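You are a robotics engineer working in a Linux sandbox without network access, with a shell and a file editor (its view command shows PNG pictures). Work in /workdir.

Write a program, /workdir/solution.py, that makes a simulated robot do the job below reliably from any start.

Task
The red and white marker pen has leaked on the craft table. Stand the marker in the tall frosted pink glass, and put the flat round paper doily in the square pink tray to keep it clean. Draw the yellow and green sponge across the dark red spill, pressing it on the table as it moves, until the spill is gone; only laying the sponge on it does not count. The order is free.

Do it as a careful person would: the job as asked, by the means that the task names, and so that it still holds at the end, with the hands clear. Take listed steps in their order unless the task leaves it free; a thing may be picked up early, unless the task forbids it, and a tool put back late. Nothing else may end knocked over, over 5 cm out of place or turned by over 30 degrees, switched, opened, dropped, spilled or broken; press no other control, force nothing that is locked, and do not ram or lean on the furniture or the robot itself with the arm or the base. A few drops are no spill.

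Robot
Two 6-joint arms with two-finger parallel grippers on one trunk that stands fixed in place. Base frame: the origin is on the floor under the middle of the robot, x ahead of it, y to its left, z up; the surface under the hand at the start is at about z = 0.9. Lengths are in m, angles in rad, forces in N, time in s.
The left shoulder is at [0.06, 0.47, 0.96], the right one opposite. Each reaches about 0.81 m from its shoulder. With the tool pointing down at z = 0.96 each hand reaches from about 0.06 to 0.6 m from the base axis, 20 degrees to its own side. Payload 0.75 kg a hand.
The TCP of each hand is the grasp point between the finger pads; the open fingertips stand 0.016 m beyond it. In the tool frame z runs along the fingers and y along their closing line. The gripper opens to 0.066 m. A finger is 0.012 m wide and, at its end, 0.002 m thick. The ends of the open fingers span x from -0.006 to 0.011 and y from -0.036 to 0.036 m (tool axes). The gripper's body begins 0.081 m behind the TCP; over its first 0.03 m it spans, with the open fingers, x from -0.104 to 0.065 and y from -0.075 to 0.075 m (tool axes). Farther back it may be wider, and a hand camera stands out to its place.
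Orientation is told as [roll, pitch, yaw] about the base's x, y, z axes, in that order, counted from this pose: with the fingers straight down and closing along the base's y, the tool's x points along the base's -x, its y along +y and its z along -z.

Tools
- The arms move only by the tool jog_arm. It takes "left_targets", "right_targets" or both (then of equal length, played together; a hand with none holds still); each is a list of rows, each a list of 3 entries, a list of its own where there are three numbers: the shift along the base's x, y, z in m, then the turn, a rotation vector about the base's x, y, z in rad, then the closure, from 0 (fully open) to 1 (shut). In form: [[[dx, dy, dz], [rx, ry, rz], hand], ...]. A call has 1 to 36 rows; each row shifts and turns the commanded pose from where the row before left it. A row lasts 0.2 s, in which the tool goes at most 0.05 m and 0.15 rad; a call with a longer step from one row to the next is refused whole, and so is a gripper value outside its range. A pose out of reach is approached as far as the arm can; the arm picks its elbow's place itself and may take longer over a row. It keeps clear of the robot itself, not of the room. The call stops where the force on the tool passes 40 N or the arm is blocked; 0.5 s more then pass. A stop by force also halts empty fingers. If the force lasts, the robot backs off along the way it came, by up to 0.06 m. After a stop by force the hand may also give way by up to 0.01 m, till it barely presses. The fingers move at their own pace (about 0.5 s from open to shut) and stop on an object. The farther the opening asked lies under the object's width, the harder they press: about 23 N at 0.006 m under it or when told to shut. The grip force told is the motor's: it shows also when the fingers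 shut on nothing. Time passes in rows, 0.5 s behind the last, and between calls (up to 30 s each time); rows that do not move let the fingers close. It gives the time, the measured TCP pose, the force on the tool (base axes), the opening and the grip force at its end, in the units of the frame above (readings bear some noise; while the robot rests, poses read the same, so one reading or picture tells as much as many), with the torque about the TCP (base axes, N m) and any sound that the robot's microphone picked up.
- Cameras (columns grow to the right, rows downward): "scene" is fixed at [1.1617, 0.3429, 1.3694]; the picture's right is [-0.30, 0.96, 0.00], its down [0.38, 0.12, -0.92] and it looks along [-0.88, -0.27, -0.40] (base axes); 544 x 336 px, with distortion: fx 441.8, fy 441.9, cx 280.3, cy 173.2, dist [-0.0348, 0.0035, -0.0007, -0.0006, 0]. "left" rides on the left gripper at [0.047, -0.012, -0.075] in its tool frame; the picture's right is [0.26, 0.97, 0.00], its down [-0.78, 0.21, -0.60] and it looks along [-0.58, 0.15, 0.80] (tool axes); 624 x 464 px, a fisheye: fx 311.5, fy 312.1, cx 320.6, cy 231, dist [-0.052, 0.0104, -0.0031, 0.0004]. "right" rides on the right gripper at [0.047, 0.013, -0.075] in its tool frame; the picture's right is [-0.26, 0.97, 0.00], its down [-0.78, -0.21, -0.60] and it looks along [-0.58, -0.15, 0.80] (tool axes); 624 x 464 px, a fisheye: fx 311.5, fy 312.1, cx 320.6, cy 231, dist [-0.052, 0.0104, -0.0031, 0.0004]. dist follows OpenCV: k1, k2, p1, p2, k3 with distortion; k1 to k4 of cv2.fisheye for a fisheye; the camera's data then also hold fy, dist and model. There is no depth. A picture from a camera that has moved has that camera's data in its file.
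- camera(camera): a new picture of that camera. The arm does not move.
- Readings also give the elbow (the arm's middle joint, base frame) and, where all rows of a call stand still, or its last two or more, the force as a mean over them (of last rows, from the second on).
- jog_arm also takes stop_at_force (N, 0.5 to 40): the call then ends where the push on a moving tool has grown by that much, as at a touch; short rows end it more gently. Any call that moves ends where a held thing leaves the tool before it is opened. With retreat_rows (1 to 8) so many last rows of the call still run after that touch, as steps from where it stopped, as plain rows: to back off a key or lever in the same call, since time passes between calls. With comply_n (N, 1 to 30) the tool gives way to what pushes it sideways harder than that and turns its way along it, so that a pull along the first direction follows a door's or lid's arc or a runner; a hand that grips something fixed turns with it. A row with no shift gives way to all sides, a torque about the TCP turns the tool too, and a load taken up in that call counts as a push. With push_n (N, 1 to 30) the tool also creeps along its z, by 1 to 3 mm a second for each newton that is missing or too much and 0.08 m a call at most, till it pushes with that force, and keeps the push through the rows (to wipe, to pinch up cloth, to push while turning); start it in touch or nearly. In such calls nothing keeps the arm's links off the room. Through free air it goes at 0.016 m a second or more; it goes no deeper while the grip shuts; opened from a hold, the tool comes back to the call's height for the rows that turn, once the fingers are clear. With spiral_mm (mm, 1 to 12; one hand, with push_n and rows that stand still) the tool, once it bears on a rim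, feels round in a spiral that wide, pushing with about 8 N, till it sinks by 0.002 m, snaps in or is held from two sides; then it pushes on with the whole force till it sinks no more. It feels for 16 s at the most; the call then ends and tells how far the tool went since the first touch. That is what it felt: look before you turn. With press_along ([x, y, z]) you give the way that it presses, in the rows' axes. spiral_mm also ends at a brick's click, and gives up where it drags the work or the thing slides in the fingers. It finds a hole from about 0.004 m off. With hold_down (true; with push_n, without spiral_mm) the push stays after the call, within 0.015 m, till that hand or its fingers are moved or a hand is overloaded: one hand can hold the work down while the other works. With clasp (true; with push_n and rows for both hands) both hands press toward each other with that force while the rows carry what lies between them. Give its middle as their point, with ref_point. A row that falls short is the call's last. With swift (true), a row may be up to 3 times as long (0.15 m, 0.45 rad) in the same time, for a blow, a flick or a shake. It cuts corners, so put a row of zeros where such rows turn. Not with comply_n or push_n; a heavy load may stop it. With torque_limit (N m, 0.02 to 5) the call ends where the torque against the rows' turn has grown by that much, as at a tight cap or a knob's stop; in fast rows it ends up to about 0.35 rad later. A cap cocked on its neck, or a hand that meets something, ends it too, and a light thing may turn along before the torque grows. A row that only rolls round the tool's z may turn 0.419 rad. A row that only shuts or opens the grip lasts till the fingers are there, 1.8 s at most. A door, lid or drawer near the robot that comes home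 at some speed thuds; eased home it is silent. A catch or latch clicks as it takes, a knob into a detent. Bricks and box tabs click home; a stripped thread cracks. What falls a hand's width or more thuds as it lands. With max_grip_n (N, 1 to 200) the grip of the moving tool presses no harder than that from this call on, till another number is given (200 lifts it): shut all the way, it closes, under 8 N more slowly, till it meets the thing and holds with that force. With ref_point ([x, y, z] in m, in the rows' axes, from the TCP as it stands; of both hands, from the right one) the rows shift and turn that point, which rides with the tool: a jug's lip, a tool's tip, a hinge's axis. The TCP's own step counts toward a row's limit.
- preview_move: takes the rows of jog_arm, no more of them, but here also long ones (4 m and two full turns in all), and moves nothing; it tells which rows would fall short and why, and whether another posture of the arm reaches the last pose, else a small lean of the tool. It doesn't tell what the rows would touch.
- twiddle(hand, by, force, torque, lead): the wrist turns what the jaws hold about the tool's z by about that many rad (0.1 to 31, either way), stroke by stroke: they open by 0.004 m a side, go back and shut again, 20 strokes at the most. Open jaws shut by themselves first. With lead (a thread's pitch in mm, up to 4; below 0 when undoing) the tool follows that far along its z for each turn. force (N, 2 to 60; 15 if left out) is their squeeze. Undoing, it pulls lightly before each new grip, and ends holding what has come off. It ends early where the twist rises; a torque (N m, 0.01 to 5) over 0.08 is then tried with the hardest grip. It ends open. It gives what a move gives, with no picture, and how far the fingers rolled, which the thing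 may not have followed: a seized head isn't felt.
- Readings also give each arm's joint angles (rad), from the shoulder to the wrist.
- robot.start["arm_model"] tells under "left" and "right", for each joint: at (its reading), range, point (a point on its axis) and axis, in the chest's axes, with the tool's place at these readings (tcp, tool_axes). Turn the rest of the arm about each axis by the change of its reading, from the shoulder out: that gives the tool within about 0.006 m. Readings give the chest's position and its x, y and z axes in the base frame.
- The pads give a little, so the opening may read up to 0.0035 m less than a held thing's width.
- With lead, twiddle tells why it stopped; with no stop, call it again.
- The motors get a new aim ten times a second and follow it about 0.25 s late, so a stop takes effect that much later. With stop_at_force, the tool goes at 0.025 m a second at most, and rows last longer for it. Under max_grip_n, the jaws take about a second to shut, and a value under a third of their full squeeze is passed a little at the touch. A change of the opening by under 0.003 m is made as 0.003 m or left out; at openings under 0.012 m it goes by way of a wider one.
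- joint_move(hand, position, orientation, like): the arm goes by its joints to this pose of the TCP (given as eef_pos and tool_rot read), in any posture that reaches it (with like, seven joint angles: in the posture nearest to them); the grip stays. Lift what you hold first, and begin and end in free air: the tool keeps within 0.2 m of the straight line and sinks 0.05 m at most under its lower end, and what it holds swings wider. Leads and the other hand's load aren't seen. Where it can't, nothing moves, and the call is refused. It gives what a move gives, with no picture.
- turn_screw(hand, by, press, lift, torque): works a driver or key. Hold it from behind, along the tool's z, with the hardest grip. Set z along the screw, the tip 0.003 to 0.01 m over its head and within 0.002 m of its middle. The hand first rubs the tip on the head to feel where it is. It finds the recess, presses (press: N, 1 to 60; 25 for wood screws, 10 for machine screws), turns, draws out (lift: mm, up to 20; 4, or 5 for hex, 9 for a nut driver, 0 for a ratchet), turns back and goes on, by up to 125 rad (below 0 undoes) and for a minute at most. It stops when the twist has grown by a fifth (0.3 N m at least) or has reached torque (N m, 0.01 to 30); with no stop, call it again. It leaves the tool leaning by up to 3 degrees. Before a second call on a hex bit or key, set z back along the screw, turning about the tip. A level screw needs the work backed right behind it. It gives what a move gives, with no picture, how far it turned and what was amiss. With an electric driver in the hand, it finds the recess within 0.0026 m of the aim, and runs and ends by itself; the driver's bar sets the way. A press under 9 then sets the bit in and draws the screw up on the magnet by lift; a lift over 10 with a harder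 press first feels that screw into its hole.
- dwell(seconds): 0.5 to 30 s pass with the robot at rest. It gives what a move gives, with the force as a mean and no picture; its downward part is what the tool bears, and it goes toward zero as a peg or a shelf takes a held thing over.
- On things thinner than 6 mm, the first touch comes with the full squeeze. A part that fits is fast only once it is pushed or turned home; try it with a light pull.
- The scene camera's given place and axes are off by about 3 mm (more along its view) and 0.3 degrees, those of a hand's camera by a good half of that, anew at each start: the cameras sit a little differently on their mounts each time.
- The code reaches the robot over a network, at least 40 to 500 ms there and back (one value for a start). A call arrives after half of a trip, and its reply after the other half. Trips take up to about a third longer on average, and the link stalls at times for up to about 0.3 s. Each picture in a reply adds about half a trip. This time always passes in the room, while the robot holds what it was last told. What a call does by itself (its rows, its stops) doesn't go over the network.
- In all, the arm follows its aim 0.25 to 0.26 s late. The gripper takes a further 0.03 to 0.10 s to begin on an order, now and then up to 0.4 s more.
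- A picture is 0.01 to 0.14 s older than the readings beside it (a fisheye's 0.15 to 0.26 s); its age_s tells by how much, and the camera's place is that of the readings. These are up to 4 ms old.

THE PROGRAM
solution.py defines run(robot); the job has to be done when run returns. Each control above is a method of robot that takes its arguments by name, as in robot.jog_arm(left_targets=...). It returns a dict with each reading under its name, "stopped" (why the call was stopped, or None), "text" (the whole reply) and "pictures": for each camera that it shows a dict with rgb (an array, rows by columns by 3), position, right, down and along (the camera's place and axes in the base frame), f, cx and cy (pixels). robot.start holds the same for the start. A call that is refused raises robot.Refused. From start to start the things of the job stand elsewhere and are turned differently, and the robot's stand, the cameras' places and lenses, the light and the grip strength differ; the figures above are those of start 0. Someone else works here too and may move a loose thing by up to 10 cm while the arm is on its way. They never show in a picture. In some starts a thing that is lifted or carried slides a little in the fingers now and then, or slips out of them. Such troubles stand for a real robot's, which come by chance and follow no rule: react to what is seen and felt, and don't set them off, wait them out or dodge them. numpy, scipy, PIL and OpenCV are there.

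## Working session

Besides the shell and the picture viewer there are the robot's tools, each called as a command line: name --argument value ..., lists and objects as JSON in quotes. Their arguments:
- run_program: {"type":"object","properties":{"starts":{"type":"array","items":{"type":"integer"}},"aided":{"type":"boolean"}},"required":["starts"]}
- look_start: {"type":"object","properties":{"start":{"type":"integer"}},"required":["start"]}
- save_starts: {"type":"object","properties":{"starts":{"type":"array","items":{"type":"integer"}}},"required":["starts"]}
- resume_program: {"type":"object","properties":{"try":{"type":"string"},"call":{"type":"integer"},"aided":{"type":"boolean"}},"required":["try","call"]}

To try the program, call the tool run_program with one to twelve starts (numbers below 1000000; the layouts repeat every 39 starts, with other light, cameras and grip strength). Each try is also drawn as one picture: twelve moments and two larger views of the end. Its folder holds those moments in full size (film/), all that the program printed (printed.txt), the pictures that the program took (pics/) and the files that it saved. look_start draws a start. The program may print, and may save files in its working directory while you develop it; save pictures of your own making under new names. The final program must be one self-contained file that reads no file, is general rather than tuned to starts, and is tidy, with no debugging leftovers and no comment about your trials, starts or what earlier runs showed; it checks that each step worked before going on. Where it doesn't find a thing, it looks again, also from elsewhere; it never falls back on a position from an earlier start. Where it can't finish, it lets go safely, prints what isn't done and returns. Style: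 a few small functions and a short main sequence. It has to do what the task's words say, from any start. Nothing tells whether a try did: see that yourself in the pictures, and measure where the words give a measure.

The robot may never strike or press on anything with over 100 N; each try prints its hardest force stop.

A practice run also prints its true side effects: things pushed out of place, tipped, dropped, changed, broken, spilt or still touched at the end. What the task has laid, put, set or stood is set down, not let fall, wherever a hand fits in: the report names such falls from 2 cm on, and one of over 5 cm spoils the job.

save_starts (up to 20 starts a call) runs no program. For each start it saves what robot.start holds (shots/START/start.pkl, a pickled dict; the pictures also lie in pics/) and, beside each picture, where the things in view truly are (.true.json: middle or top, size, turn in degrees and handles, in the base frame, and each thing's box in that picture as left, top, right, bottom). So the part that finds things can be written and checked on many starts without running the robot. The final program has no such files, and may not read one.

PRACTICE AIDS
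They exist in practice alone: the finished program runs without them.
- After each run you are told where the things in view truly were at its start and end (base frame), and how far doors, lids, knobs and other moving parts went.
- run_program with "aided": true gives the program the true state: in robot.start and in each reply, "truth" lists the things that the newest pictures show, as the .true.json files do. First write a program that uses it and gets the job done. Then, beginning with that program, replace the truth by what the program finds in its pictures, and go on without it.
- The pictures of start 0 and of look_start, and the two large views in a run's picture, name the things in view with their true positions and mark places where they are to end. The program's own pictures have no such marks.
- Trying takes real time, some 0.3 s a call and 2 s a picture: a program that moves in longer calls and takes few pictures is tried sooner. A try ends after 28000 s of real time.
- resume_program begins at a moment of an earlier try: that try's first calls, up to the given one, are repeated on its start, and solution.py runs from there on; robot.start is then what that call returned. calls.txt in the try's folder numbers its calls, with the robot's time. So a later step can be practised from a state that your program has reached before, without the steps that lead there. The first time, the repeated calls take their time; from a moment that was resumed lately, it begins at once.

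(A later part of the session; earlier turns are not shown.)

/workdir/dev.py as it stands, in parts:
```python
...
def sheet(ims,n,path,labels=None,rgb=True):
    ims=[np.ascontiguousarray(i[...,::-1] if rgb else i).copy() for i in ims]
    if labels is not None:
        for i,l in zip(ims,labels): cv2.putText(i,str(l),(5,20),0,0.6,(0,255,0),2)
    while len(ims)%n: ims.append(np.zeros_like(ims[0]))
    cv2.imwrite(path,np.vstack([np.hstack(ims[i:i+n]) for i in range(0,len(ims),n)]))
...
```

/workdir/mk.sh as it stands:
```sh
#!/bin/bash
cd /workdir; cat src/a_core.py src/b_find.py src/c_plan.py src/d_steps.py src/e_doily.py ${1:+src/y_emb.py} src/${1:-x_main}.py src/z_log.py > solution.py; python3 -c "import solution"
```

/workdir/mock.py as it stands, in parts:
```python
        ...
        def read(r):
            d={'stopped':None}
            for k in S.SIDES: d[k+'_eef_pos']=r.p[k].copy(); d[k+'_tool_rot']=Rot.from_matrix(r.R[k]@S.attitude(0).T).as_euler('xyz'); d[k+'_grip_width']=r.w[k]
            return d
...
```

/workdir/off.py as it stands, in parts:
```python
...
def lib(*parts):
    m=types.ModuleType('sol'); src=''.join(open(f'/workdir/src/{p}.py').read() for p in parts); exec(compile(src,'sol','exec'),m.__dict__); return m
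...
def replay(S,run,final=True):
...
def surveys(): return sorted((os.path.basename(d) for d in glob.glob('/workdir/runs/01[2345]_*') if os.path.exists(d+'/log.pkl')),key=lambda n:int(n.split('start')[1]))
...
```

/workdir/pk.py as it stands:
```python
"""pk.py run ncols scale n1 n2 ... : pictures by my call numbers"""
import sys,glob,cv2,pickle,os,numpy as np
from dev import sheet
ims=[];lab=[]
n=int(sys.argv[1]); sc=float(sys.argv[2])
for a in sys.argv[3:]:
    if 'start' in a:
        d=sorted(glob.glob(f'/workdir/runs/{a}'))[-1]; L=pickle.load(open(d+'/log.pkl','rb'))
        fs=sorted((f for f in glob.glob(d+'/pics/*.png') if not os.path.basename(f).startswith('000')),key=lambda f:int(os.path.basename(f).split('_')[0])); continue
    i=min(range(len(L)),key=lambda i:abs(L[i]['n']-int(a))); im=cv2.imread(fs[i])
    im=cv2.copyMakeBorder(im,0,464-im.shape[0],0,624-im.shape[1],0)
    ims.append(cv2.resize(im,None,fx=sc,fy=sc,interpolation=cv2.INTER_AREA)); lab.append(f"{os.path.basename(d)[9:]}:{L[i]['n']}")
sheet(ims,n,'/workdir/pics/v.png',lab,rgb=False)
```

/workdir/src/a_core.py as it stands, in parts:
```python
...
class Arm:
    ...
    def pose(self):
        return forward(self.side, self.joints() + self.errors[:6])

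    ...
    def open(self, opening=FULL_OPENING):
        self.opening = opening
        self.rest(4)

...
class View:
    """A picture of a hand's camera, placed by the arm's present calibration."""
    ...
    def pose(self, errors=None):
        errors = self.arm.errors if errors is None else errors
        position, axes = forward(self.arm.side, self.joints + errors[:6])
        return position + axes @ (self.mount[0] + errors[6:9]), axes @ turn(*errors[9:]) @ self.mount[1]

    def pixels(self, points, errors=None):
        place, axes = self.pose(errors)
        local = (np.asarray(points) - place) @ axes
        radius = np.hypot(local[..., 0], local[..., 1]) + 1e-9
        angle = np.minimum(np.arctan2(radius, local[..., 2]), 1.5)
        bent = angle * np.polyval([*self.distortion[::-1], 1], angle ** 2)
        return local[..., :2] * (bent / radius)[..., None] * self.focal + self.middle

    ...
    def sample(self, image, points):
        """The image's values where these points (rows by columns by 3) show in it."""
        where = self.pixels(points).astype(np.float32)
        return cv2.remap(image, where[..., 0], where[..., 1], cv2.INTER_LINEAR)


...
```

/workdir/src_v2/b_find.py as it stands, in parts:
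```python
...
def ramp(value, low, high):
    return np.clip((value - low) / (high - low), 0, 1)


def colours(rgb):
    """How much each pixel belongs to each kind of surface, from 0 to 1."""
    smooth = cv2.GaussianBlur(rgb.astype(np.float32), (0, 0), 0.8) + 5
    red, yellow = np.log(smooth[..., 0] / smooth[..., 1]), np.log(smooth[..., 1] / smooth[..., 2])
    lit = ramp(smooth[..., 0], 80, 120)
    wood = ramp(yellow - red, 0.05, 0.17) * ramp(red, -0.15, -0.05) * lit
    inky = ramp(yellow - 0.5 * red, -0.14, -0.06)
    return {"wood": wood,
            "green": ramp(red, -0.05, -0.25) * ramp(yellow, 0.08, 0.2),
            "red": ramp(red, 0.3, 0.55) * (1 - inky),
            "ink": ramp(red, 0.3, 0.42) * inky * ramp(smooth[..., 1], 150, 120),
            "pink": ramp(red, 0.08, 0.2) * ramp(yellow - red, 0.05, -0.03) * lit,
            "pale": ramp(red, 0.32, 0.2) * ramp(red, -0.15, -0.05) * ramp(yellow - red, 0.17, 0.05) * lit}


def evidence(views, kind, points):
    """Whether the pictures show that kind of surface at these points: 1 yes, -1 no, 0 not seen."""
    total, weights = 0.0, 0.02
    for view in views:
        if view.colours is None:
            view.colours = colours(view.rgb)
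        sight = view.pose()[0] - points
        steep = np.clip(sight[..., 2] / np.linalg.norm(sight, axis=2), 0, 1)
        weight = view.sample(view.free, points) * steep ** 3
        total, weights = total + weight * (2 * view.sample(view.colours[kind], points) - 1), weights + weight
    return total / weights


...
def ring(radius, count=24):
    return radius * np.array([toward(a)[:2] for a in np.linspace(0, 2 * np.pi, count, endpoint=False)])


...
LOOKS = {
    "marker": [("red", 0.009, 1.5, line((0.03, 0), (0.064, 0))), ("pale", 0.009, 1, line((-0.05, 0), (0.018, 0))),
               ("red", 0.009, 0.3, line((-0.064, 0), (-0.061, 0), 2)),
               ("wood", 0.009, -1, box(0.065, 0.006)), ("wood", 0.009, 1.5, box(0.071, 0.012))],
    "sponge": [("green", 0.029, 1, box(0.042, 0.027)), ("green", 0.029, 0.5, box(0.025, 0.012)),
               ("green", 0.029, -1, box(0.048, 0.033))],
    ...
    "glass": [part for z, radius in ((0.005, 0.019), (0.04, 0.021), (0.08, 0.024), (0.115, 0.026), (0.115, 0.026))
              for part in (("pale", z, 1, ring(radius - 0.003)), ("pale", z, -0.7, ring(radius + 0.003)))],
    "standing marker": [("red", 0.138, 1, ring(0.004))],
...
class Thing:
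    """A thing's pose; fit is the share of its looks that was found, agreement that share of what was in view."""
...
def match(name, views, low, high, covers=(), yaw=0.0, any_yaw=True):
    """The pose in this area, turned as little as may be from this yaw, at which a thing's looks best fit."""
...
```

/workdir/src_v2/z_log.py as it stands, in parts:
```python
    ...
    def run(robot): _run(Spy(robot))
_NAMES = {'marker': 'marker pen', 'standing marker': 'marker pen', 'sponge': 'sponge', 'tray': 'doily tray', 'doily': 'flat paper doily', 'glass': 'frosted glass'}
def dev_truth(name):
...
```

View /workdir/runs/021_start22/film.png

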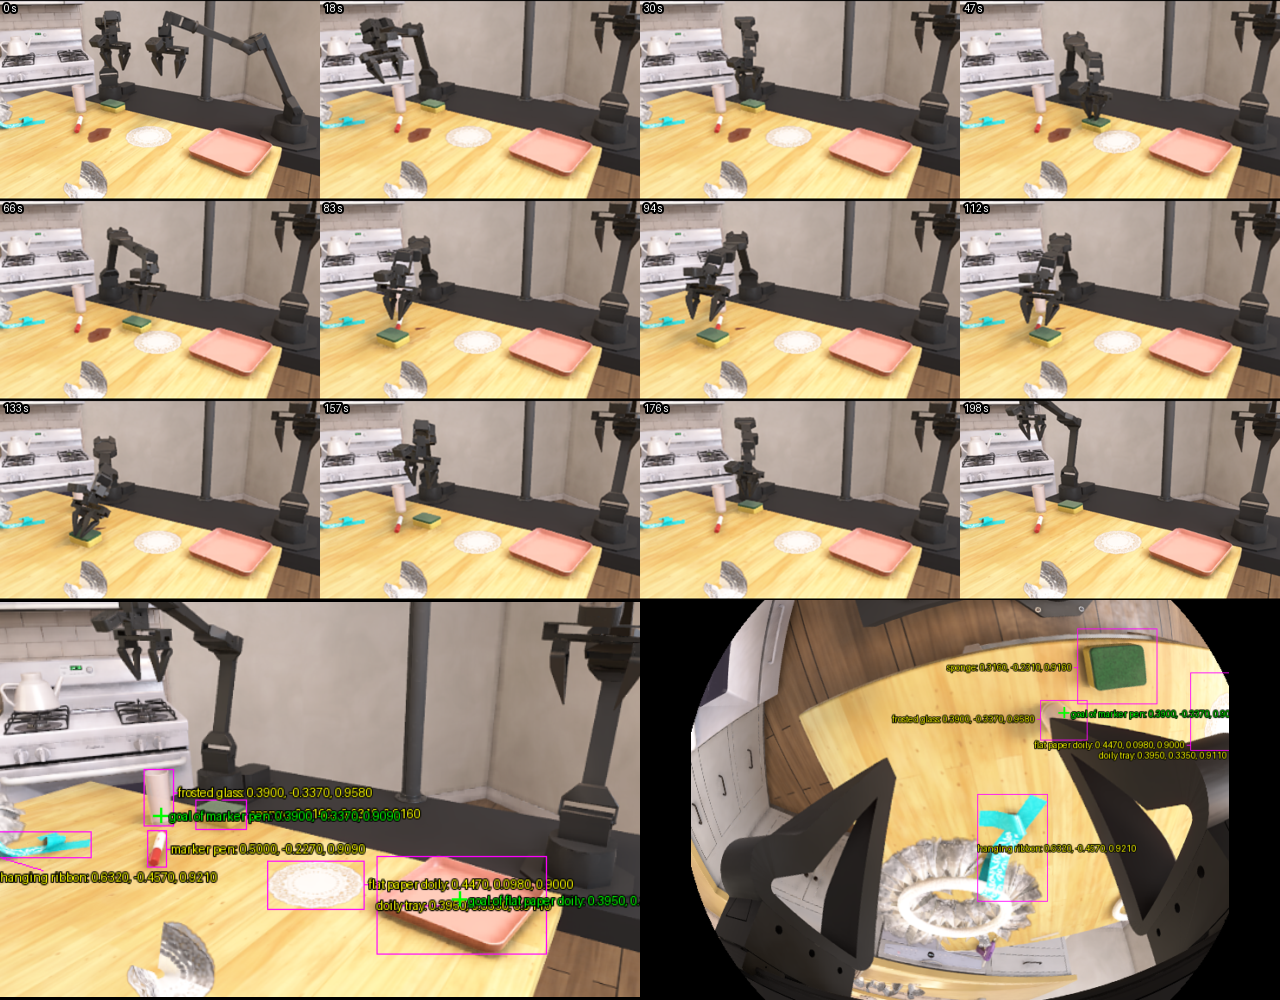

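```bash
cd /workdir; cat off.py; for s in 0 5 7 22; do echo == $s; grep -E -B1 "# (fit|part|top|doily)" runs/016_start$s/moves.txt | grep -v "^--" | sed 's/  */ /g' | cut -c1-100 | grep -v " r t=\| l t=" | paste -sd' ' | sed 's/ \([0-9]* camera\)/\n\1/g' | cut -c1-170 | grep -v sponge | head -22; done
```

```text
"""offline replay helpers"""
import sys,glob,pickle,os,types,numpy as np,cv2
from dev import sheet
np.set_printoptions(precision=4,suppress=True,linewidth=200)
def lib(*parts):
    m=types.ModuleType('sol'); src=''.join(open(f'/workdir/src/{p}.py').read() for p in parts); exec(compile(src,'sol','exec'),m.__dict__); return m
class R: start=None
def replay(S,run,final=True):
    d=sorted(glob.glob(f'/workdir/runs/{run}'))[-1]; L=pickle.load(open(d+'/log.pkl','rb'))
    fs=sorted((f for f in glob.glob(d+"/pics/*.png") if not os.path.basename(f).startswith("000")),key=lambda f:int(os.path.basename(f).split("_")[0]))
    arms=[S.Arm(R,s) for s in S.SIDES]; views=[]
    for e,f in zip(L,fs):
        if e['cam']=='scene': continue
        assert e['cam'] in os.path.basename(f)
        a=arms[e['cam']=='right']; a.reading=e['reading']; pic=dict(e['pic']); pic['rgb']=cv2.imread(f)[...,::-1]
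        v=S.View(a,pic); v.truth=e['truth']; v.name=os.path.basename(f)[:-4]; v.file=f; views.append(v)
    for a,e in zip(arms,L[-1]['errors']): a.errors=e
    return arms,views
def surveys(): return sorted((os.path.basename(d) for d in glob.glob('/workdir/runs/01[2345]_*') if os.path.exists(d+'/log.pkl')),key=lambda n:int(n.split('start')[1]))
def show(im): return np.ascontiguousarray(im[::-1,::-1])
== 0
62 camera right  # fit glass 2 fit 0.37 agr 0.57 [ 0.308 -0.371] 0 true [0.32, -0.364, 0.958] -69.0 0
65 camera right  # fit marker 1 fit 0.78 agr 0.85 [ 0.53 -0.231] -2 true [0.539, -0.223, 0.909] -1.0 0
70 camera right  # fit marker 1 fit 0.64 agr 0.72 [ 0.534 -0.231] -3 true [0.539, -0.223, 0.909] -1.0 0
84 camera right  # fit glass 1 fit 0.35 agr 0.57 [ 0.304 -0.371] 0 true [0.32, -0.364, 0.958] -69.0 0
101 camera right  # top standing marker 2 fit 0.93 agr 0.94 [ 0.307 -0.372] 0 true [0.317, -0.365, 0.976] -35.0 90
106 camera left  # fit doily 1 fit 0.61 agr 0.95 [0.424 0.044] 0 true [0.43, 0.049, 0.9] 
109 camera left  # fit tray 1 fit 0.75 agr 0.86 [0.481 0.17 ] -16 true [0.484, 0.179, 0.911] 76.0 0
112 camera left  # fit tray 1 fit 0.74 agr 0.89 [0.48 0.17] -15 true [0.484, 0.179, 0.911] 76.0 0
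117 camera left  # fit tray 1 fit 0.44 agr 0.73 [0.504 0.166] -15 true [0.484, 0.179, 0.911] 76.0 0  # part tray 1 fit 0.43 agr 0.88 [0.481 0.172] -15 true [0.484, 0.179,
142 camera left  # fit tray 1 fit 0.74 agr 0.95 [0.505 0.232] -13 true [0.506, 0.24, 0.911] 77.0 0
145 camera left  # fit doily 1 fit 0.93 agr 0.96 [0.424 0.043] 0 true [0.429, 0.049, 0.9] 
148 camera left  # fit tray 1 fit 0.66 agr 0.94 [0.503 0.232] -14 true [0.506, 0.24, 0.911] 77.0 0
152 camera left  # fit doily 1 fit 0.66 agr 0.96 [0.425 0.043] 0 true [0.429, 0.049, 0.9] 
164 camera left  # fit doily 1 fit 0.56 agr 0.59 [0.3 0.013] 0 true [0.306, 0.017, 0.9] 
167 camera left  # fit tray 1 fit 0.69 agr 0.96 [0.504 0.232] -13 true [0.506, 0.24, 0.911] 77.0 0
170 camera left  # fit tray 1 fit 0.67 agr 0.95 [0.504 0.232] -13 true [0.506, 0.24, 0.911] 77.0 0
175 camera left  # fit tray 1 fit 0.47 agr 0.88 [0.523 0.229] -13 true [0.506, 0.24, 0.911] 77.0 0
194 camera left  # fit tray 1 fit 0.72 agr 0.95 [0.459 0.174] -14 true [0.463, 0.182, 0.911] 77.0 0
197 camera left  # fit doily 1 fit 0.59 agr 0.61 [0.3 0.013] 0 true [0.306, 0.017, 0.9] 
212 camera left  # fit tray 1 fit 0.44 agr 0.87 [0.458 0.175] -12 true [0.463, 0.182, 0.911] 77.0 0  # part tray 1 fit 0.44 agr 0.87 [0.458 0.175] -13 true [0.463, 0.182,
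227 camera left  # fit tray 2 fit 0.88 agr 0.95 [0.45 0.172] -14 true [0.454, 0.179, 0.911] 76.0 0  # doily [-0.003 -0.003 0.004] top 0.904 open 1.0 z [0.904, 0.904, 0.90
312 camera left  # fit tray 1 fit 0.87 agr 0.94 [0.45 0.172] -15 true [0.454, 0.179, 0.911] 76.0 0
== 5
62 camera right  # fit glass 2 fit 0.37 agr 0.57 [ 0.318 -0.416] 0 true [0.318, -0.414, 0.958] -146.0 0
65 camera right  # fit marker 1 fit 0.80 agr 0.83 [ 0.304 -0.208] -174 true [0.301, -0.206, 0.909] -174.0 0
70 camera right  # fit marker 1 fit -0.07 agr -0.18 [ 0.331 -0.176] -257 true [0.31, -0.291, 0.908] -173.0 162  # part marker 1 fit -0.40 agr -0.47 [ 0.303 -0.215] -175 t
74 camera right  # fit marker 1 fit 0.76 agr 0.87 [ 0.315 -0.29 ] -174 true [0.31, -0.291, 0.908] -173.0 162
78 camera right  # fit marker 1 fit 0.67 agr 0.76 [ 0.327 -0.288] -173 true [0.31, -0.291, 0.908] -173.0 162
95 camera right  # fit glass 2 fit 0.35 agr 0.56 [ 0.319 -0.416] 0 true [0.318, -0.414, 0.958] -146.0 0
98 camera right  # fit marker 1 fit 0.82 agr 0.85 [ 0.31 -0.294] -173 true [0.307, -0.294, 0.908] -173.0 145
103 camera right  # fit marker 1 fit 0.68 agr 0.77 [ 0.325 -0.291] -174 true [0.307, -0.294, 0.908] -173.0 145
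117 camera right  # fit glass 1 fit 0.34 agr 0.55 [ 0.315 -0.417] 0 true [0.318, -0.414, 0.958] -146.0 0
152 camera right  # top standing marker 2 fit 0.92 agr 0.93 [ 0.315 -0.419] 0 true [0.315, -0.418, 0.976] 105.0 90
157 camera left  # fit doily 1 fit 0.48 agr 0.93 [0.383 0.05 ] 0 true [0.38, 0.049, 0.9] 
160 camera left  # fit tray 1 fit 0.72 agr 0.95 [0.395 0.17 ] -9 true [0.391, 0.171, 0.911] 81.0 0
266 camera left  # fit doily 1 fit 0.52 agr 0.95 [0.383 0.05 ] 0 true [0.38, 0.049, 0.9] 
269 camera left  # fit tray 1 fit 0.71 agr 0.95 [0.394 0.17 ] -9 true [0.391, 0.171, 0.911] 81.0 0
272 camera left  # fit tray 1 fit 0.73 agr 0.95 [0.395 0.17 ] -9 true [0.391, 0.171, 0.911] 81.0 0
277 camera left  # fit tray 1 fit 0.37 agr 0.97 [0.382 0.172] -11 true [0.391, 0.171, 0.911] 81.0 0  # part tray 1 fit 0.38 agr 0.92 [0.387 0.171] -11 true [0.391, 0.171,
298 camera left  # fit tray 1 fit 0.82 agr 0.94 [0.432 0.258] -9 true [0.428, 0.259, 0.911] 81.0 0
301 camera left  # fit doily 1 fit 0.93 agr 0.96 [0.382 0.05 ] 0 true [0.38, 0.049, 0.9] 
304 camera left  # fit tray 1 fit 0.77 agr 0.94 [0.432 0.258] -10 true [0.428, 0.259, 0.911] 81.0 0
308 camera left  # fit doily 1 fit 0.64 agr 0.97 [0.383 0.05 ] 0 true [0.38, 0.049, 0.9] 
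321 camera left  # fit doily 1 fit 0.59 agr 0.60 [ 0.265 -0.019] 0 true [0.262, -0.021, 0.9] 
324 camera left  # fit tray 1 fit 0.77 agr 0.97 [0.432 0.258] -10 true [0.428, 0.259, 0.911] 81.0 0
== 7
62 camera right  # fit glass 2 fit 0.43 agr 0.59 [ 0.369 -0.432] 0 true [0.36, -0.433, 0.958] 105.0 0
65 camera right  # fit marker 1 fit 0.78 agr 0.82 [ 0.512 -0.272] 93 true [0.504, -0.275, 0.909] 93.0 0
70 camera right  # fit marker 1 fit 0.29 agr 0.36 [ 0.508 -0.266] 98 true [0.504, -0.275, 0.909] 93.0 0  # part marker 1 fit 0.29 agr 0.36 [ 0.508 -0.266] 97 true [0.504,
74 camera right  # fit marker 1 fit 0.78 agr 0.84 [ 0.512 -0.272] 94 true [0.504, -0.275, 0.909] 93.0 0
78 camera right  # fit marker 1 fit 0.22 agr 0.26 [ 0.514 -0.291] 270 true [0.504, -0.275, 0.909] 93.0 0  # part marker 1 fit 0.28 agr 0.35 [ 0.506 -0.267] 95 true [0.504
82 camera right  # fit marker 1 fit 0.78 agr 0.83 [ 0.511 -0.272] 94 true [0.504, -0.275, 0.909] 93.0 0
86 camera right  # fit marker 1 fit 0.27 agr 0.33 [ 0.509 -0.267] 99 true [0.504, -0.275, 0.909] 93.0 0  # part marker 1 fit 0.28 agr 0.35 [ 0.506 -0.266] 95 true [0.504,
90 camera right  # fit marker 1 fit 0.79 agr 0.83 [ 0.512 -0.272] 93 true [0.504, -0.275, 0.909] 93.0 0
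94 camera right  # fit marker 1 fit 0.31 agr 0.38 [ 0.508 -0.268] 97 true [0.504, -0.275, 0.909] 93.0 0  # part marker 1 fit 0.31 agr 0.38 [ 0.508 -0.268] 97 true [0.504,
98 camera right  # fit marker 1 fit 0.77 agr 0.83 [ 0.512 -0.272] 93 true [0.504, -0.275, 0.909] 93.0 0
108 camera right  # fit glass 2 fit 0.42 agr 0.59 [ 0.369 -0.432] 0 true [0.36, -0.433, 0.958] 105.0 0
111 camera right  # fit marker 1 fit 0.77 agr 0.82 [ 0.511 -0.273] 94 true [0.504, -0.275, 0.909] 93.0 0
116 camera right  # fit marker 1 fit 0.29 agr 0.35 [ 0.509 -0.266] 99 true [0.504, -0.275, 0.909] 93.0 0  # part marker 1 fit 0.30 agr 0.36 [ 0.508 -0.267] 97 true [0.504
120 camera right  # fit marker 1 fit 0.78 agr 0.83 [ 0.512 -0.272] 93 true [0.504, -0.275, 0.909] 93.0 0
124 camera right  # fit marker 1 fit 0.23 agr 0.28 [ 0.514 -0.291] 270 true [0.504, -0.275, 0.909] 93.0 0  # part marker 1 fit 0.29 agr 0.37 [ 0.506 -0.267] 95 true [0.50
128 camera right  # fit marker 1 fit 0.77 agr 0.81 [ 0.511 -0.273] 93 true [0.504, -0.275, 0.909] 93.0 0
132 camera right  # fit marker 1 fit 0.23 agr 0.29 [ 0.508 -0.28 ] -84 true [0.504, -0.275, 0.909] 93.0 0  # part marker 1 fit 0.29 agr 0.36 [ 0.508 -0.267] 98 true [0.50
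136 camera right  # fit marker 1 fit 0.78 agr 0.82 [ 0.512 -0.272] 93 true [0.504, -0.275, 0.909] 93.0 0
140 camera right  # fit marker 1 fit 0.29 agr 0.36 [ 0.509 -0.272] 98 true [0.504, -0.275, 0.909] 93.0 0  # part marker 1 fit 0.31 agr 0.38 [ 0.508 -0.268] 97 true [0.504
144 camera right  # fit marker 1 fit 0.78 agr 0.84 [ 0.512 -0.272] 93 true [0.504, -0.275, 0.909] 93.0 0
154 camera right  # fit glass 2 fit 0.42 agr 0.59 [ 0.369 -0.432] 0 true [0.36, -0.433, 0.958] 105.0 0
157 camera right  # fit marker 1 fit 0.77 agr 0.82 [ 0.511 -0.273] 94 true [0.504, -0.275, 0.909] 93.0 0
== 22
59 camera right  # fit marker 1 fit 0.79 agr 0.84 [ 0.499 -0.226] 40 true [0.5, -0.227, 0.909] 42.0 0
64 camera right  # fit marker 1 fit 0.70 agr 0.77 [ 0.499 -0.226] 40 true [0.5, -0.227, 0.909] 42.0 0
83 camera right  # fit marker 1 fit 0.76 agr 0.83 [ 0.536 -0.232] 38 true [0.537, -0.233, 0.909] 39.0 0
89 camera right  # fit glass 2 fit 0.26 agr 0.54 [ 0.384 -0.337] 0 true [0.39, -0.337, 0.958] -123.0 0
92 camera right  # fit marker 1 fit 0.75 agr 0.81 [ 0.536 -0.232] 37 true [0.537, -0.233, 0.909] 39.0 0
97 camera right  # fit marker 1 fit 0.67 agr 0.72 [ 0.536 -0.232] 37 true [0.537, -0.233, 0.909] 39.0 0
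109 camera right  # fit glass 1 fit 0.19 agr 0.35 [ 0.38 -0.334] 0 true [0.39, -0.337, 0.958] -123.0 0  # part glass 1 fit 0.19 agr 0.35 [ 0.38 -0.335] 0 true [0.39, -0.3
112 camera right  # fit glass 1 fit 0.32 agr 0.48 [ 0.382 -0.338] 0 true [0.39, -0.337, 0.958] -123.0 0
115 camera right  # fit glass 1 fit 0.17 agr 0.33 [ 0.38 -0.334] 0 true [0.39, -0.337, 0.958] -123.0 0  # part glass 1 fit 0.17 agr 0.33 [ 0.38 -0.334] 0 true [0.39, -0.3
118 camera right  # fit glass 1 fit 0.30 agr 0.46 [ 0.381 -0.338] 0 true [0.39, -0.337, 0.958] -123.0 0
121 camera right  # fit glass 1 fit 0.18 agr 0.36 [ 0.38 -0.333] 0 true [0.39, -0.337, 0.958] -123.0 0  # part glass 1 fit 0.19 agr 0.36 [ 0.38 -0.333] 0 true [0.39, -0.3
124 camera right  # fit glass 1 fit 0.28 agr 0.44 [ 0.381 -0.338] 0 true [0.39, -0.337, 0.958] -123.0 0
127 camera right  # fit glass 1 fit 0.19 agr 0.35 [ 0.381 -0.335] 0 true [0.39, -0.337, 0.958] -123.0 0  # part glass 1 fit 0.19 agr 0.35 [ 0.381 -0.335] 0 true [0.39, -0
130 camera right  # fit glass 1 fit 0.27 agr 0.43 [ 0.381 -0.338] 0 true [0.39, -0.337, 0.958] -123.0 0
144 camera right  # fit glass 2 fit 0.19 agr 0.38 [ 0.384 -0.337] 0 true [0.39, -0.337, 0.958] -123.0 0
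147 camera right  # fit glass 3 fit 0.22 agr 0.49 [ 0.385 -0.336] 0 true [0.39, -0.337, 0.958] -123.0 0
207 camera right  # fit glass 2 fit 0.21 agr 0.45 [ 0.384 -0.336] 0 true [0.39, -0.337, 0.958] -123.0 0
210 camera right  # fit glass 3 fit 0.24 agr 0.52 [ 0.385 -0.336] 0 true [0.39, -0.337, 0.958] -123.0 0
220 camera right  # fit glass 2 fit 0.20 agr 0.42 [ 0.384 -0.337] 0 true [0.39, -0.337, 0.958] -123.0 0
223 camera right  # fit glass 3 fit 0.23 agr 0.51 [ 0.386 -0.336] 0 true [0.39, -0.337, 0.958] -123.0 0
283 camera right  # fit glass 2 fit 0.22 agr 0.47 [ 0.384 -0.337] 0 true [0.39, -0.337, 0.958] -123.0 0
286 camera right  # fit glass 3 fit 0.24 agr 0.53 [ 0.385 -0.336] 0 true [0.39, -0.337, 0.958] -123.0 0
```

```bash
cd /workdir; python3 pk.py 3 0.66 016_start22 86 89 109 112 016_start7 70 016_start5 78 016_start0 175 224 227
```

```text
(no output)
```

View /workdir/pics/v.png

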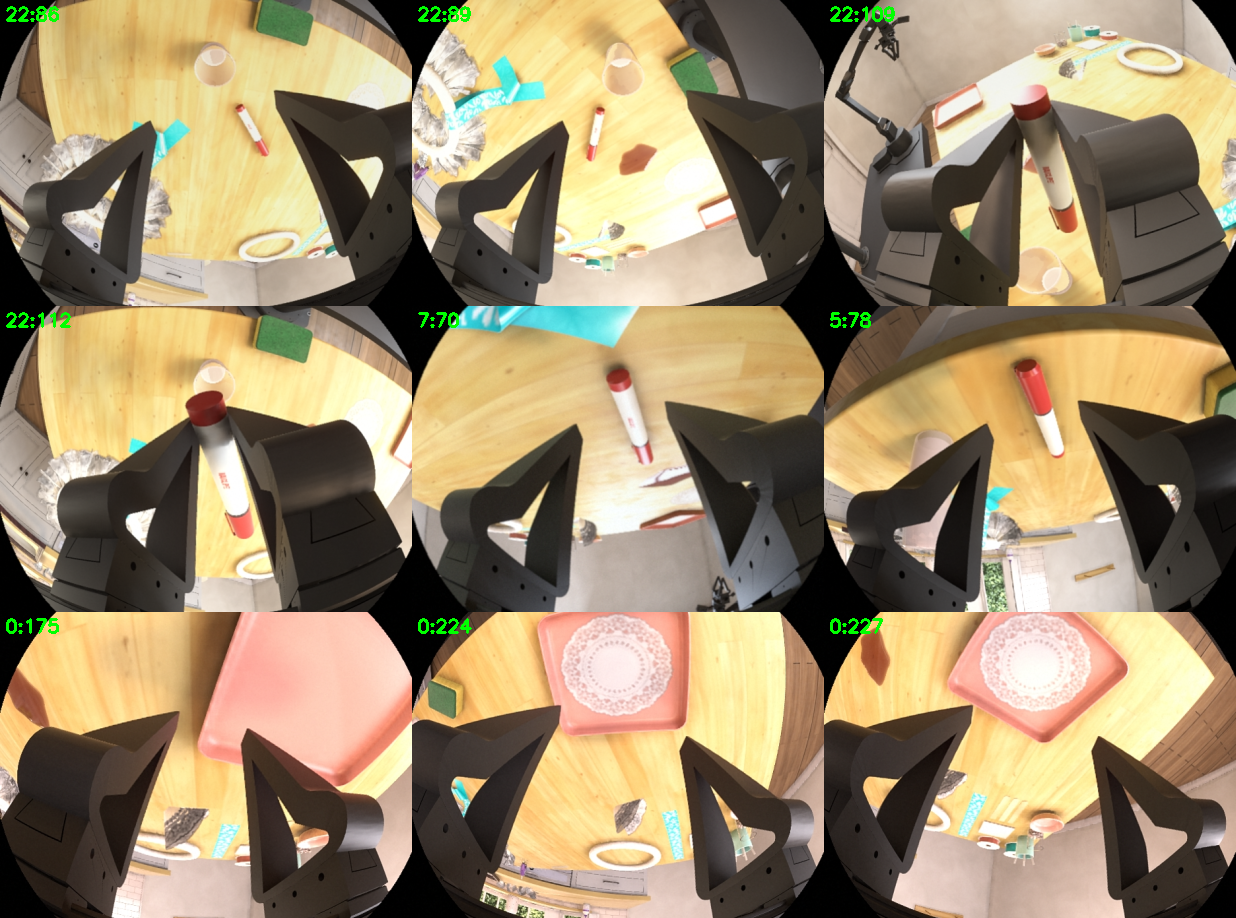

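```bash
cd /workdir; python3 - <<'E'
s=open('off.py').read()
s=s.replace("v=S.View(a,pic);","a.load=e.get('load',[]); a.errors=e['errors'][e['cam']=='right']; v=S.View(a,pic); v.n=e['n']; v.things=e.get('things');")
open('off.py','w').write(s)
E
cat > t.py <<'E'
from off import *
S=lib('a_core','b_find','c_plan')
ims=[];lab=[]
for run in surveys()+['016_start22','016_start7','016_start5']:
    arms,views=replay(S,run)
    vs=[v for v in views[:16] if v.arm.side=='right']
    if run.startswith('016'): vs=[v for v in views[16:] if v.arm.side=='right'][:6]
    tr=[v.truth for v in views[:17] if 'frosted glass' in v.truth]
    if not tr: continue
    g=np.array(tr[-1]['frosted glass']['centre'])
    # best view: steepest with the glass free
    def q(v):
        p=g+(0,0,0.03); d=v.pose()[0]-p; return v.sample(v.free,(p+np.c_[S.ring(0.03),np.zeros(24)])[None]).mean()*2+d[2]/np.linalg.norm(d)
    v=max(vs,key=q); c=v.pixels(g+(0,0,0.01)).astype(int)
    sm=cv2.GaussianBlur(v.rgb.astype(np.float32),(0,0),0.8)+5; red,yel=np.log(sm[...,0]/sm[...,1]),np.log(sm[...,1]/sm[...,2])
    crop=lambda im: cv2.resize(cv2.getRectSubPix(im,(130,130),(float(c[0]),float(c[1]))),(160,160))
    f=np.clip((yel-red+0.1)*400,0,255).astype(np.uint8)
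    ims+= [crop(v.rgb),crop(cv2.cvtColor(f,cv2.COLOR_GRAY2RGB))]; lab+=[run[9:],'']
sheet(ims,8,'pics/v.png',lab)
E
python3 t.py
```

```text
(no output)
```

View /workdir/pics/v.png

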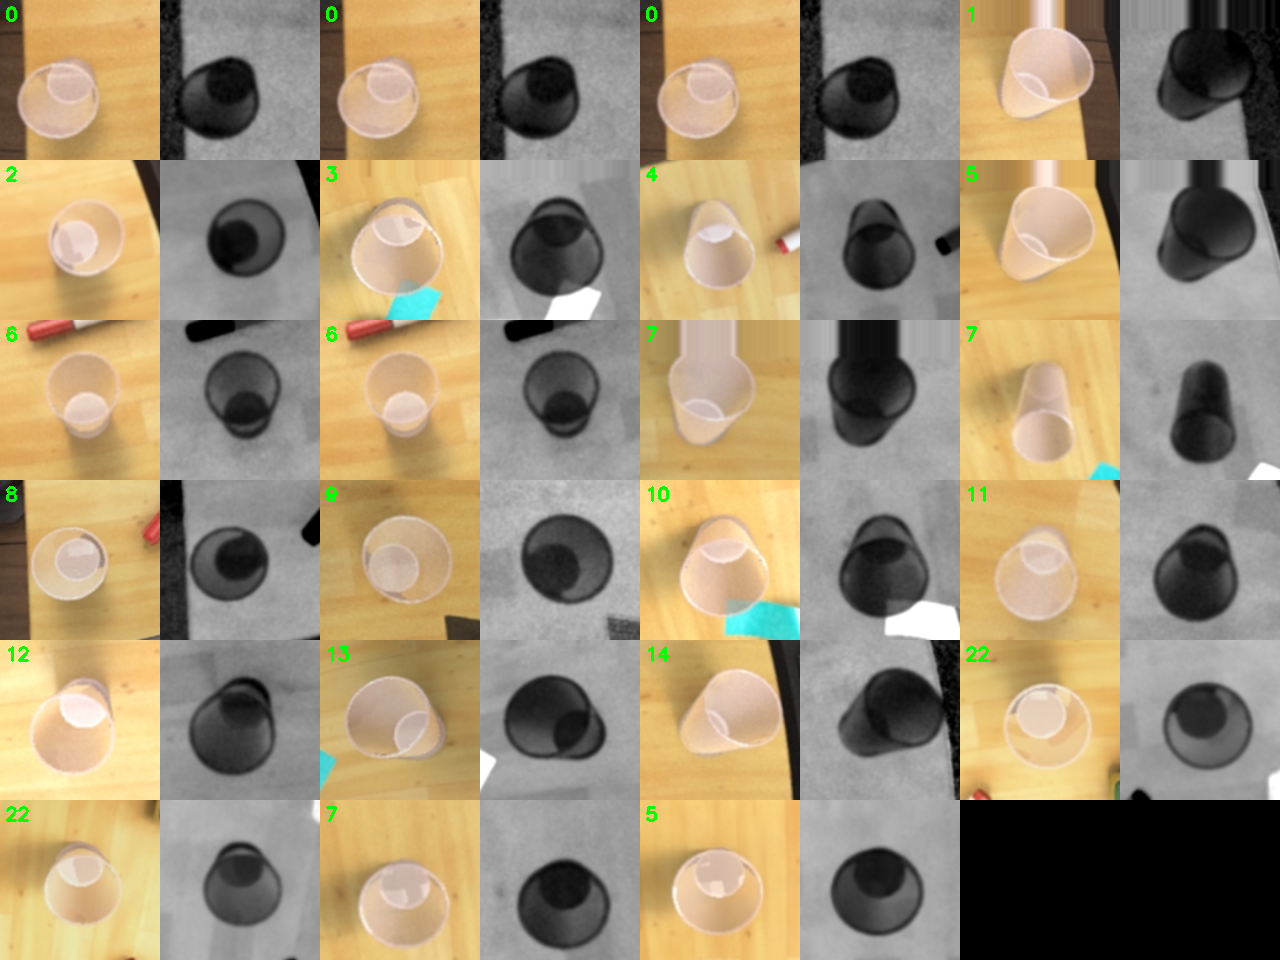

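```bash
cd /workdir; python3 - <<'E'
s=open('src/b_find.py').read()
old=s[s.index('def colours'):s.index('def evidence')]
new='''def colours(rgb):
    """How much each pixel belongs to each kind of surface, from 0 to 1."""
    smooth = cv2.GaussianBlur(rgb.astype(np.float32), (0, 0), 0.8) + 5
    red, yellow = np.log(smooth[..., 0] / smooth[..., 1]), np.log(smooth[..., 1] / smooth[..., 2])
    tint, lit = yellow - red, ramp(smooth[..., 0], 80, 120)
    wood = ramp(tint, 0.05, 0.17) * ramp(red, -0.15, -0.05) * lit
    neutral = ramp(red, 0.32, 0.2) * ramp(red, -0.15, -0.05) * lit
    inky = ramp(yellow - 0.5 * red, -0.14, -0.06)
    return {"wood": wood,
            "green": ramp(red, -0.05, -0.25) * ramp(yellow, 0.08, 0.2),
            "red": ramp(red, 0.3, 0.55) * (1 - inky),
            "ink": ramp(red, 0.3, 0.42) * inky * ramp(smooth[..., 1], 150, 120),
            "pink": ramp(red, 0.08, 0.2) * ramp(tint, 0.05, -0.03) * lit,
            "pale": neutral * ramp(tint, 0.17, 0.05),
            "frosted": neutral * ramp(np.median(np.r_[tint[wood > 0.9], 0.25]) - tint, 0.05, 0.12)}


'''
s=s.replace(old,new).replace('(("pale", z, 1, ring(radius - 0.003)), ("pale", z, -0.7, ring(radius + 0.003)))','(("frosted", z, 1, ring(radius - 0.003)), ("frosted", z, -0.7, ring(radius + 0.003)))')
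open('src/b_find.py','w').write(s)
E
cat > t.py <<'E'
from off import *
from multiprocessing import Pool
def one(run):
    S=lib('a_core','b_find','c_plan'); O=types.ModuleType('o'); exec(''.join(open(f'src_v2/{p}.py').read() for p in ('a_core','b_find')),O.__dict__)
    arms,views=replay(S,run); out=[]
    tr=[v.truth for v in views[:17] if 'frosted glass' in v.truth]
    if not tr: return run
    g=np.array(tr[-1]['frosted glass']['centre']); vs=views[:16]
    def m(M,vs,lo,hi,cov=()):
        for v in vs: v.colours=None
        return M.match('glass',vs,lo,hi,cov)
    tray=S.match('tray',vs,*S.WORKSPACE)
    for M in (O,S):
        t=m(M,vs,*S.WORKSPACE,[tray]); t2=m(M,vs,*S.WORKSPACE,[tray,S.Thing('doily',t.place)])
        out.append(f"{t.fit:.2f}/{t2.fit:.2f} {(t.place-g)[:2].round(3)}")
    if run.startswith('016'):
        for v in views[16:]:
            if v.n in {'0':(59,62,84),'5':(62,95,117),'7':(62,108),'22':(86,89,109,112,115,141,144,147)}[run[9:]]:
                a,b=(m(M,[v],g-0.13,g+0.13) for M in (O,S)); out.append(f"\n    {v.n}: {a.fit:.2f} {a.agreement:.2f} {(a.place-g)[:2].round(3)} -> {b.fit:.2f} {b.agreement:.2f} {(b.place-g)[:2].round(3)}")
    return run+' '+' | '.join(out)
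for l in Pool(2).imap(one,[r for r in surveys() if r[:3] in('012','013')]+['016_start0','016_start22','016_start7','016_start5']): print(l,flush=True)
E
python3 t.py
```

```text
012_start0 0.40/0.40 [-0.01  -0.006] | 0.39/0.39 [-0.01  -0.006]
012_start1 0.41/0.41 [0.003 0.001] | 0.38/0.38 [0.003 0.001]
013_start2 0.43/0.43 [0. 0.] | 0.41/0.41 [ 0.    -0.001]
013_start3 0.41/0.41 [-0.003  0.   ] | 0.42/0.42 [-0.003  0.   ]
013_start4 0.42/0.42 [-0.003 -0.001] | 0.40/0.40 [-0.003 -0.002]
013_start5 0.42/0.42 [0.001 0.   ] | 0.40/0.40 [ 0.002 -0.   ]
013_start6 0.40/0.40 [ 0.003 -0.   ] | 0.38/0.38 [ 0.003 -0.   ]
013_start7 0.44/0.44 [0.01  0.002] | 0.39/0.39 [0.01  0.001]
013_start8 0.34/0.34 [-0.006  0.001] | 0.37/0.37 [-0.004 -0.   ]
013_start9 0.43/0.43 [-0.     0.003] | 0.44/0.44 [0.    0.002]
013_start10 0.37/0.37 [-0.003  0.002] | 0.39/0.39 [-0.004  0.004]
013_start11 0.42/0.42 [ 0.    -0.002] | 0.40/0.40 [ 0.    -0.002]
012_start12 0.39/0.39 [ 0.001 -0.003] | 0.39/0.39 [ 0.002 -0.001]
013_start13 0.41/0.41 [-0.002  0.006] | 0.41/0.41 [-0.003  0.006]
013_start14 0.40/0.40 [-0.003 -0.001] | 0.40/0.40 [-0.002 -0.001]
012_start22 0.35/0.35 [-0.004  0.001] | 0.42/0.42 [-0.003  0.001]
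016_start0 0.40/0.40 [-0.01  -0.006] | 0.39/0.39 [-0.01  -0.006] | 
    59: 0.45 0.56 [-0.013 -0.006] -> 0.45 0.54 [-0.013 -0.006] | 
    62: 0.32 0.48 [-0.014 -0.012] -> 0.36 0.50 [-0.016 -0.014] | 
    84: 0.35 0.58 [-0.016 -0.007] -> 0.36 0.58 [-0.017 -0.008]
016_start22 0.34/0.34 [-0.004  0.001] | 0.42/0.42 [-0.003  0.   ] | 
    86: 0.36 0.51 [-0.007 -0.001] -> 0.48 0.52 [-0.008 -0.001] | 
    89: 0.17 0.26 [-0.006  0.002] -> 0.41 0.44 [-0.003  0.   ] | 
    109: 0.19 0.35 [-0.01   0.002] -> 0.45 0.51 [ 0.002 -0.006] | 
    112: 0.32 0.48 [-0.008 -0.001] -> 0.46 0.58 [-0.009 -0.001] | 
    115: 0.17 0.32 [-0.01   0.002] -> 0.43 0.49 [ 0.002 -0.007] | 
    141: 0.23 0.35 [-0.008 -0.001] -> 0.46 0.50 [-0.01  -0.002] | 
    144: 0.15 0.24 [-0.006  0.002] -> 0.41 0.46 [-0.006 -0.006] | 
    147: 0.30 0.45 [-0.003  0.001] -> 0.42 0.45 [-0.006  0.002]
016_start7 0.44/0.44 [0.01  0.003] | 0.39/0.39 [0.01  0.001] | 
    62: 0.37 0.53 [0.01 0.  ] -> 0.44 0.47 [ 0.006 -0.004] | 
    108: 0.37 0.52 [0.01 0.  ] -> 0.44 0.46 [ 0.006 -0.004]
016_start5 0.42/0.42 [ 0.002 -0.   ] | 0.40/0.40 [ 0.002 -0.001] | 
    62: 0.30 0.48 [ 0.    -0.004] -> 0.44 0.48 [-0.003 -0.008] | 
    95: 0.31 0.47 [ 0.002 -0.003] -> 0.43 0.47 [-0.003 -0.008] | 
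    117: 0.34 0.55 [-0.003 -0.003] -> 0.41 0.55 [-0.003 -0.003]
```

```bash
cd /workdir; cat > t.py <<'E'
from off import *
from multiprocessing import Pool
def one(run):
    S=lib('a_core','b_find','c_plan'); ring=S.ring; ramp=S.ramp
    arms,views=replay(S,run); out=[]
    tr=[v.truth for v in views[:17] if 'frosted glass' in v.truth]
    g=np.array(tr[-1]['frosted glass']['centre']); g[2]=0.9
    ref=S.match('glass',views[:16],g-0.02,g+0.02).place
    vs=[v for v in views[:16] if v.arm.side=='right']
    if run.startswith('016'): vs=[v for v in views[16:] if v.n in {'0':(59,62,84),'5':(59,62,95,117),'7':(59,62),'22':(86,89,109,112,147)}[run[9:]]]
    base=S.LOOKS['glass']
    def looks(d,zs,w=-0.7): return [p for z,r in zs for p in (("frosted",z,1,ring(r-d)),("frosted",z,w,ring(r+d)))]
    Z=((0.005, 0.019), (0.04, 0.021), (0.08, 0.024), (0.115, 0.026), (0.115, 0.026)); Z2=((0.003,0.02),(0.06,0.023),(0.115,0.026),(0.115,0.026),(0.115,0.026))
    for v in vs:
        p=np.concatenate([g+np.c_[ring(0.028),np.full(24,z)] for z in (0,0.115)])
        if not run.startswith('016') and (v.sample(v.free,p[None]).mean()<0.9 or np.linalg.norm(v.pose()[0]-g)>0.42): continue
        v.colours=S.colours(v.rgb); c=v.colours
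        sm=cv2.GaussianBlur(v.rgb.astype(np.float32),(0,0),0.8)+5; red,yel=np.log(sm[...,0]/sm[...,1]),np.log(sm[...,1]/sm[...,2]); tint=yel-red
        neutral=ramp(red,0.32,0.2)*ramp(red,-0.15,-0.05)*ramp(sm[...,0],80,120); lev=np.median(tint[c['wood']>0.9]); row=[]
        F={'pale':c['pale'],'a':c['frosted'],'b':neutral*ramp(lev-tint,0.04,0.22),'c':neutral*ramp(tint/lev,0.8,0.25),'d':neutral*ramp(tint/lev,0.9,0.1)}
        for f in F:
            for lk in (looks(0.003,Z),looks(0.002,Z2,-1)):
                c['frosted']=F[f].astype(np.float32); S.LOOKS['glass']=lk; t=S.match('glass',[v],g-0.02,g+0.02); row.append((*(t.place-ref)[:2],t.fit,t.agreement))
        S.LOOKS['glass']=base; out.append((run,v.n,np.array(row)))
    return out
R=[x for l in Pool(2).map(one,[r for r in surveys() if r[:3] in('012','013')]+['016_start0','016_start22','016_start7','016_start5']) for x in l]
for sel in (lambda r:r[:3]!='016',lambda r:r[:3]=='016'):
    A=np.array([r[2] for r in R if sel(r[0])]); e=1000*np.hypot(A[...,0],A[...,1]); print(len(A))
    print(' mean',e.mean(0).round(1),'\n p90',np.percentile(e,90,axis=0).round(1),'\n max',e.max(0).round(1),'\n minfit',A[...,2].min(0).round(2),'\n medfit',np.median(A[...,2],0).round(2))
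for r in R:
    if r[0][:3]=='016': print(r[0],r[1],(1000*r[2][[0,2,3,7,9],:2]).round().astype(int).tolist())
E
python3 t.py
```

```text
40
 mean [2.1 1.3 3.8 1.4 2.1 1.3 2.3 1.3 2.  1.3] 
 p90 [3.5 2.4 7.6 2.7 5.5 2.  5.4 1.9 3.7 2. ] 
 max [ 6.4  3.4 10.   5.1  6.4  3.4  7.   3.4  6.5  3.4] 
 minfit [0.29 0.23 0.36 0.2  0.37 0.22 0.36 0.21 0.34 0.21] 
 medfit [0.42 0.32 0.42 0.28 0.41 0.3  0.42 0.31 0.4  0.29]
14
 mean [3.7 1.9 5.6 2.7 4.3 2.2 4.2 2.1 3.9 2.1] 
 p90 [6.7 3.7 9.2 5.7 8.1 4.6 8.1 4.4 8.1 4.5] 
 max [ 7.6  5.1 10.   7.4  9.   5.1  9.   5.1  8.8  5.5] 
 minfit [0.17 0.15 0.36 0.22 0.31 0.19 0.3  0.19 0.25 0.17] 
 medfit [0.33 0.28 0.44 0.3  0.38 0.3  0.38 0.31 0.34 0.27]
016_start0 59 [[-3, 0], [-4, 0], [-2, 0], [-2, 0], [-2, 0]]
016_start0 62 [[-4, -6], [-6, -8], [0, 0], [-1, -1], [-1, -1]]
016_start0 84 [[-6, -1], [-7, -2], [-6, -1], [-5, -1], [-5, -1]]
016_start22 86 [[-3, -1], [-5, -1], [-5, -1], [0, 1], [0, 1]]
016_start22 89 [[-2, 2], [0, 0], [0, 1], [0, 0], [0, 1]]
016_start22 109 [[-7, 2], [5, -7], [5, -5], [3, -1], [3, -1]]
016_start22 112 [[-5, -1], [-5, -1], [-5, -1], [-4, -1], [-5, -1]]
016_start22 147 [[0, 1], [-2, 2], [0, 0], [0, 1], [0, 1]]
016_start7 59 [[-1, 0], [-2, 0], [-1, 0], [-1, 0], [0, 0]]
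016_start7 62 [[0, -2], [-4, -6], [1, 0], [0, -1], [0, -1]]
016_start5 59 [[-2, 0], [-2, -1], [-1, -1], [-1, 0], [-1, 0]]
016_start5 62 [[-2, -3], [-6, -7], [-1, -1], [-1, -2], [-1, -2]]
016_start5 95 [[0, -2], [-6, -7], [-1, -1], [-1, -2], [-1, -2]]
016_start5 117 [[-5, -2], [-5, -2], [-4, -2], [-4, -2], [-3, -1]]
```

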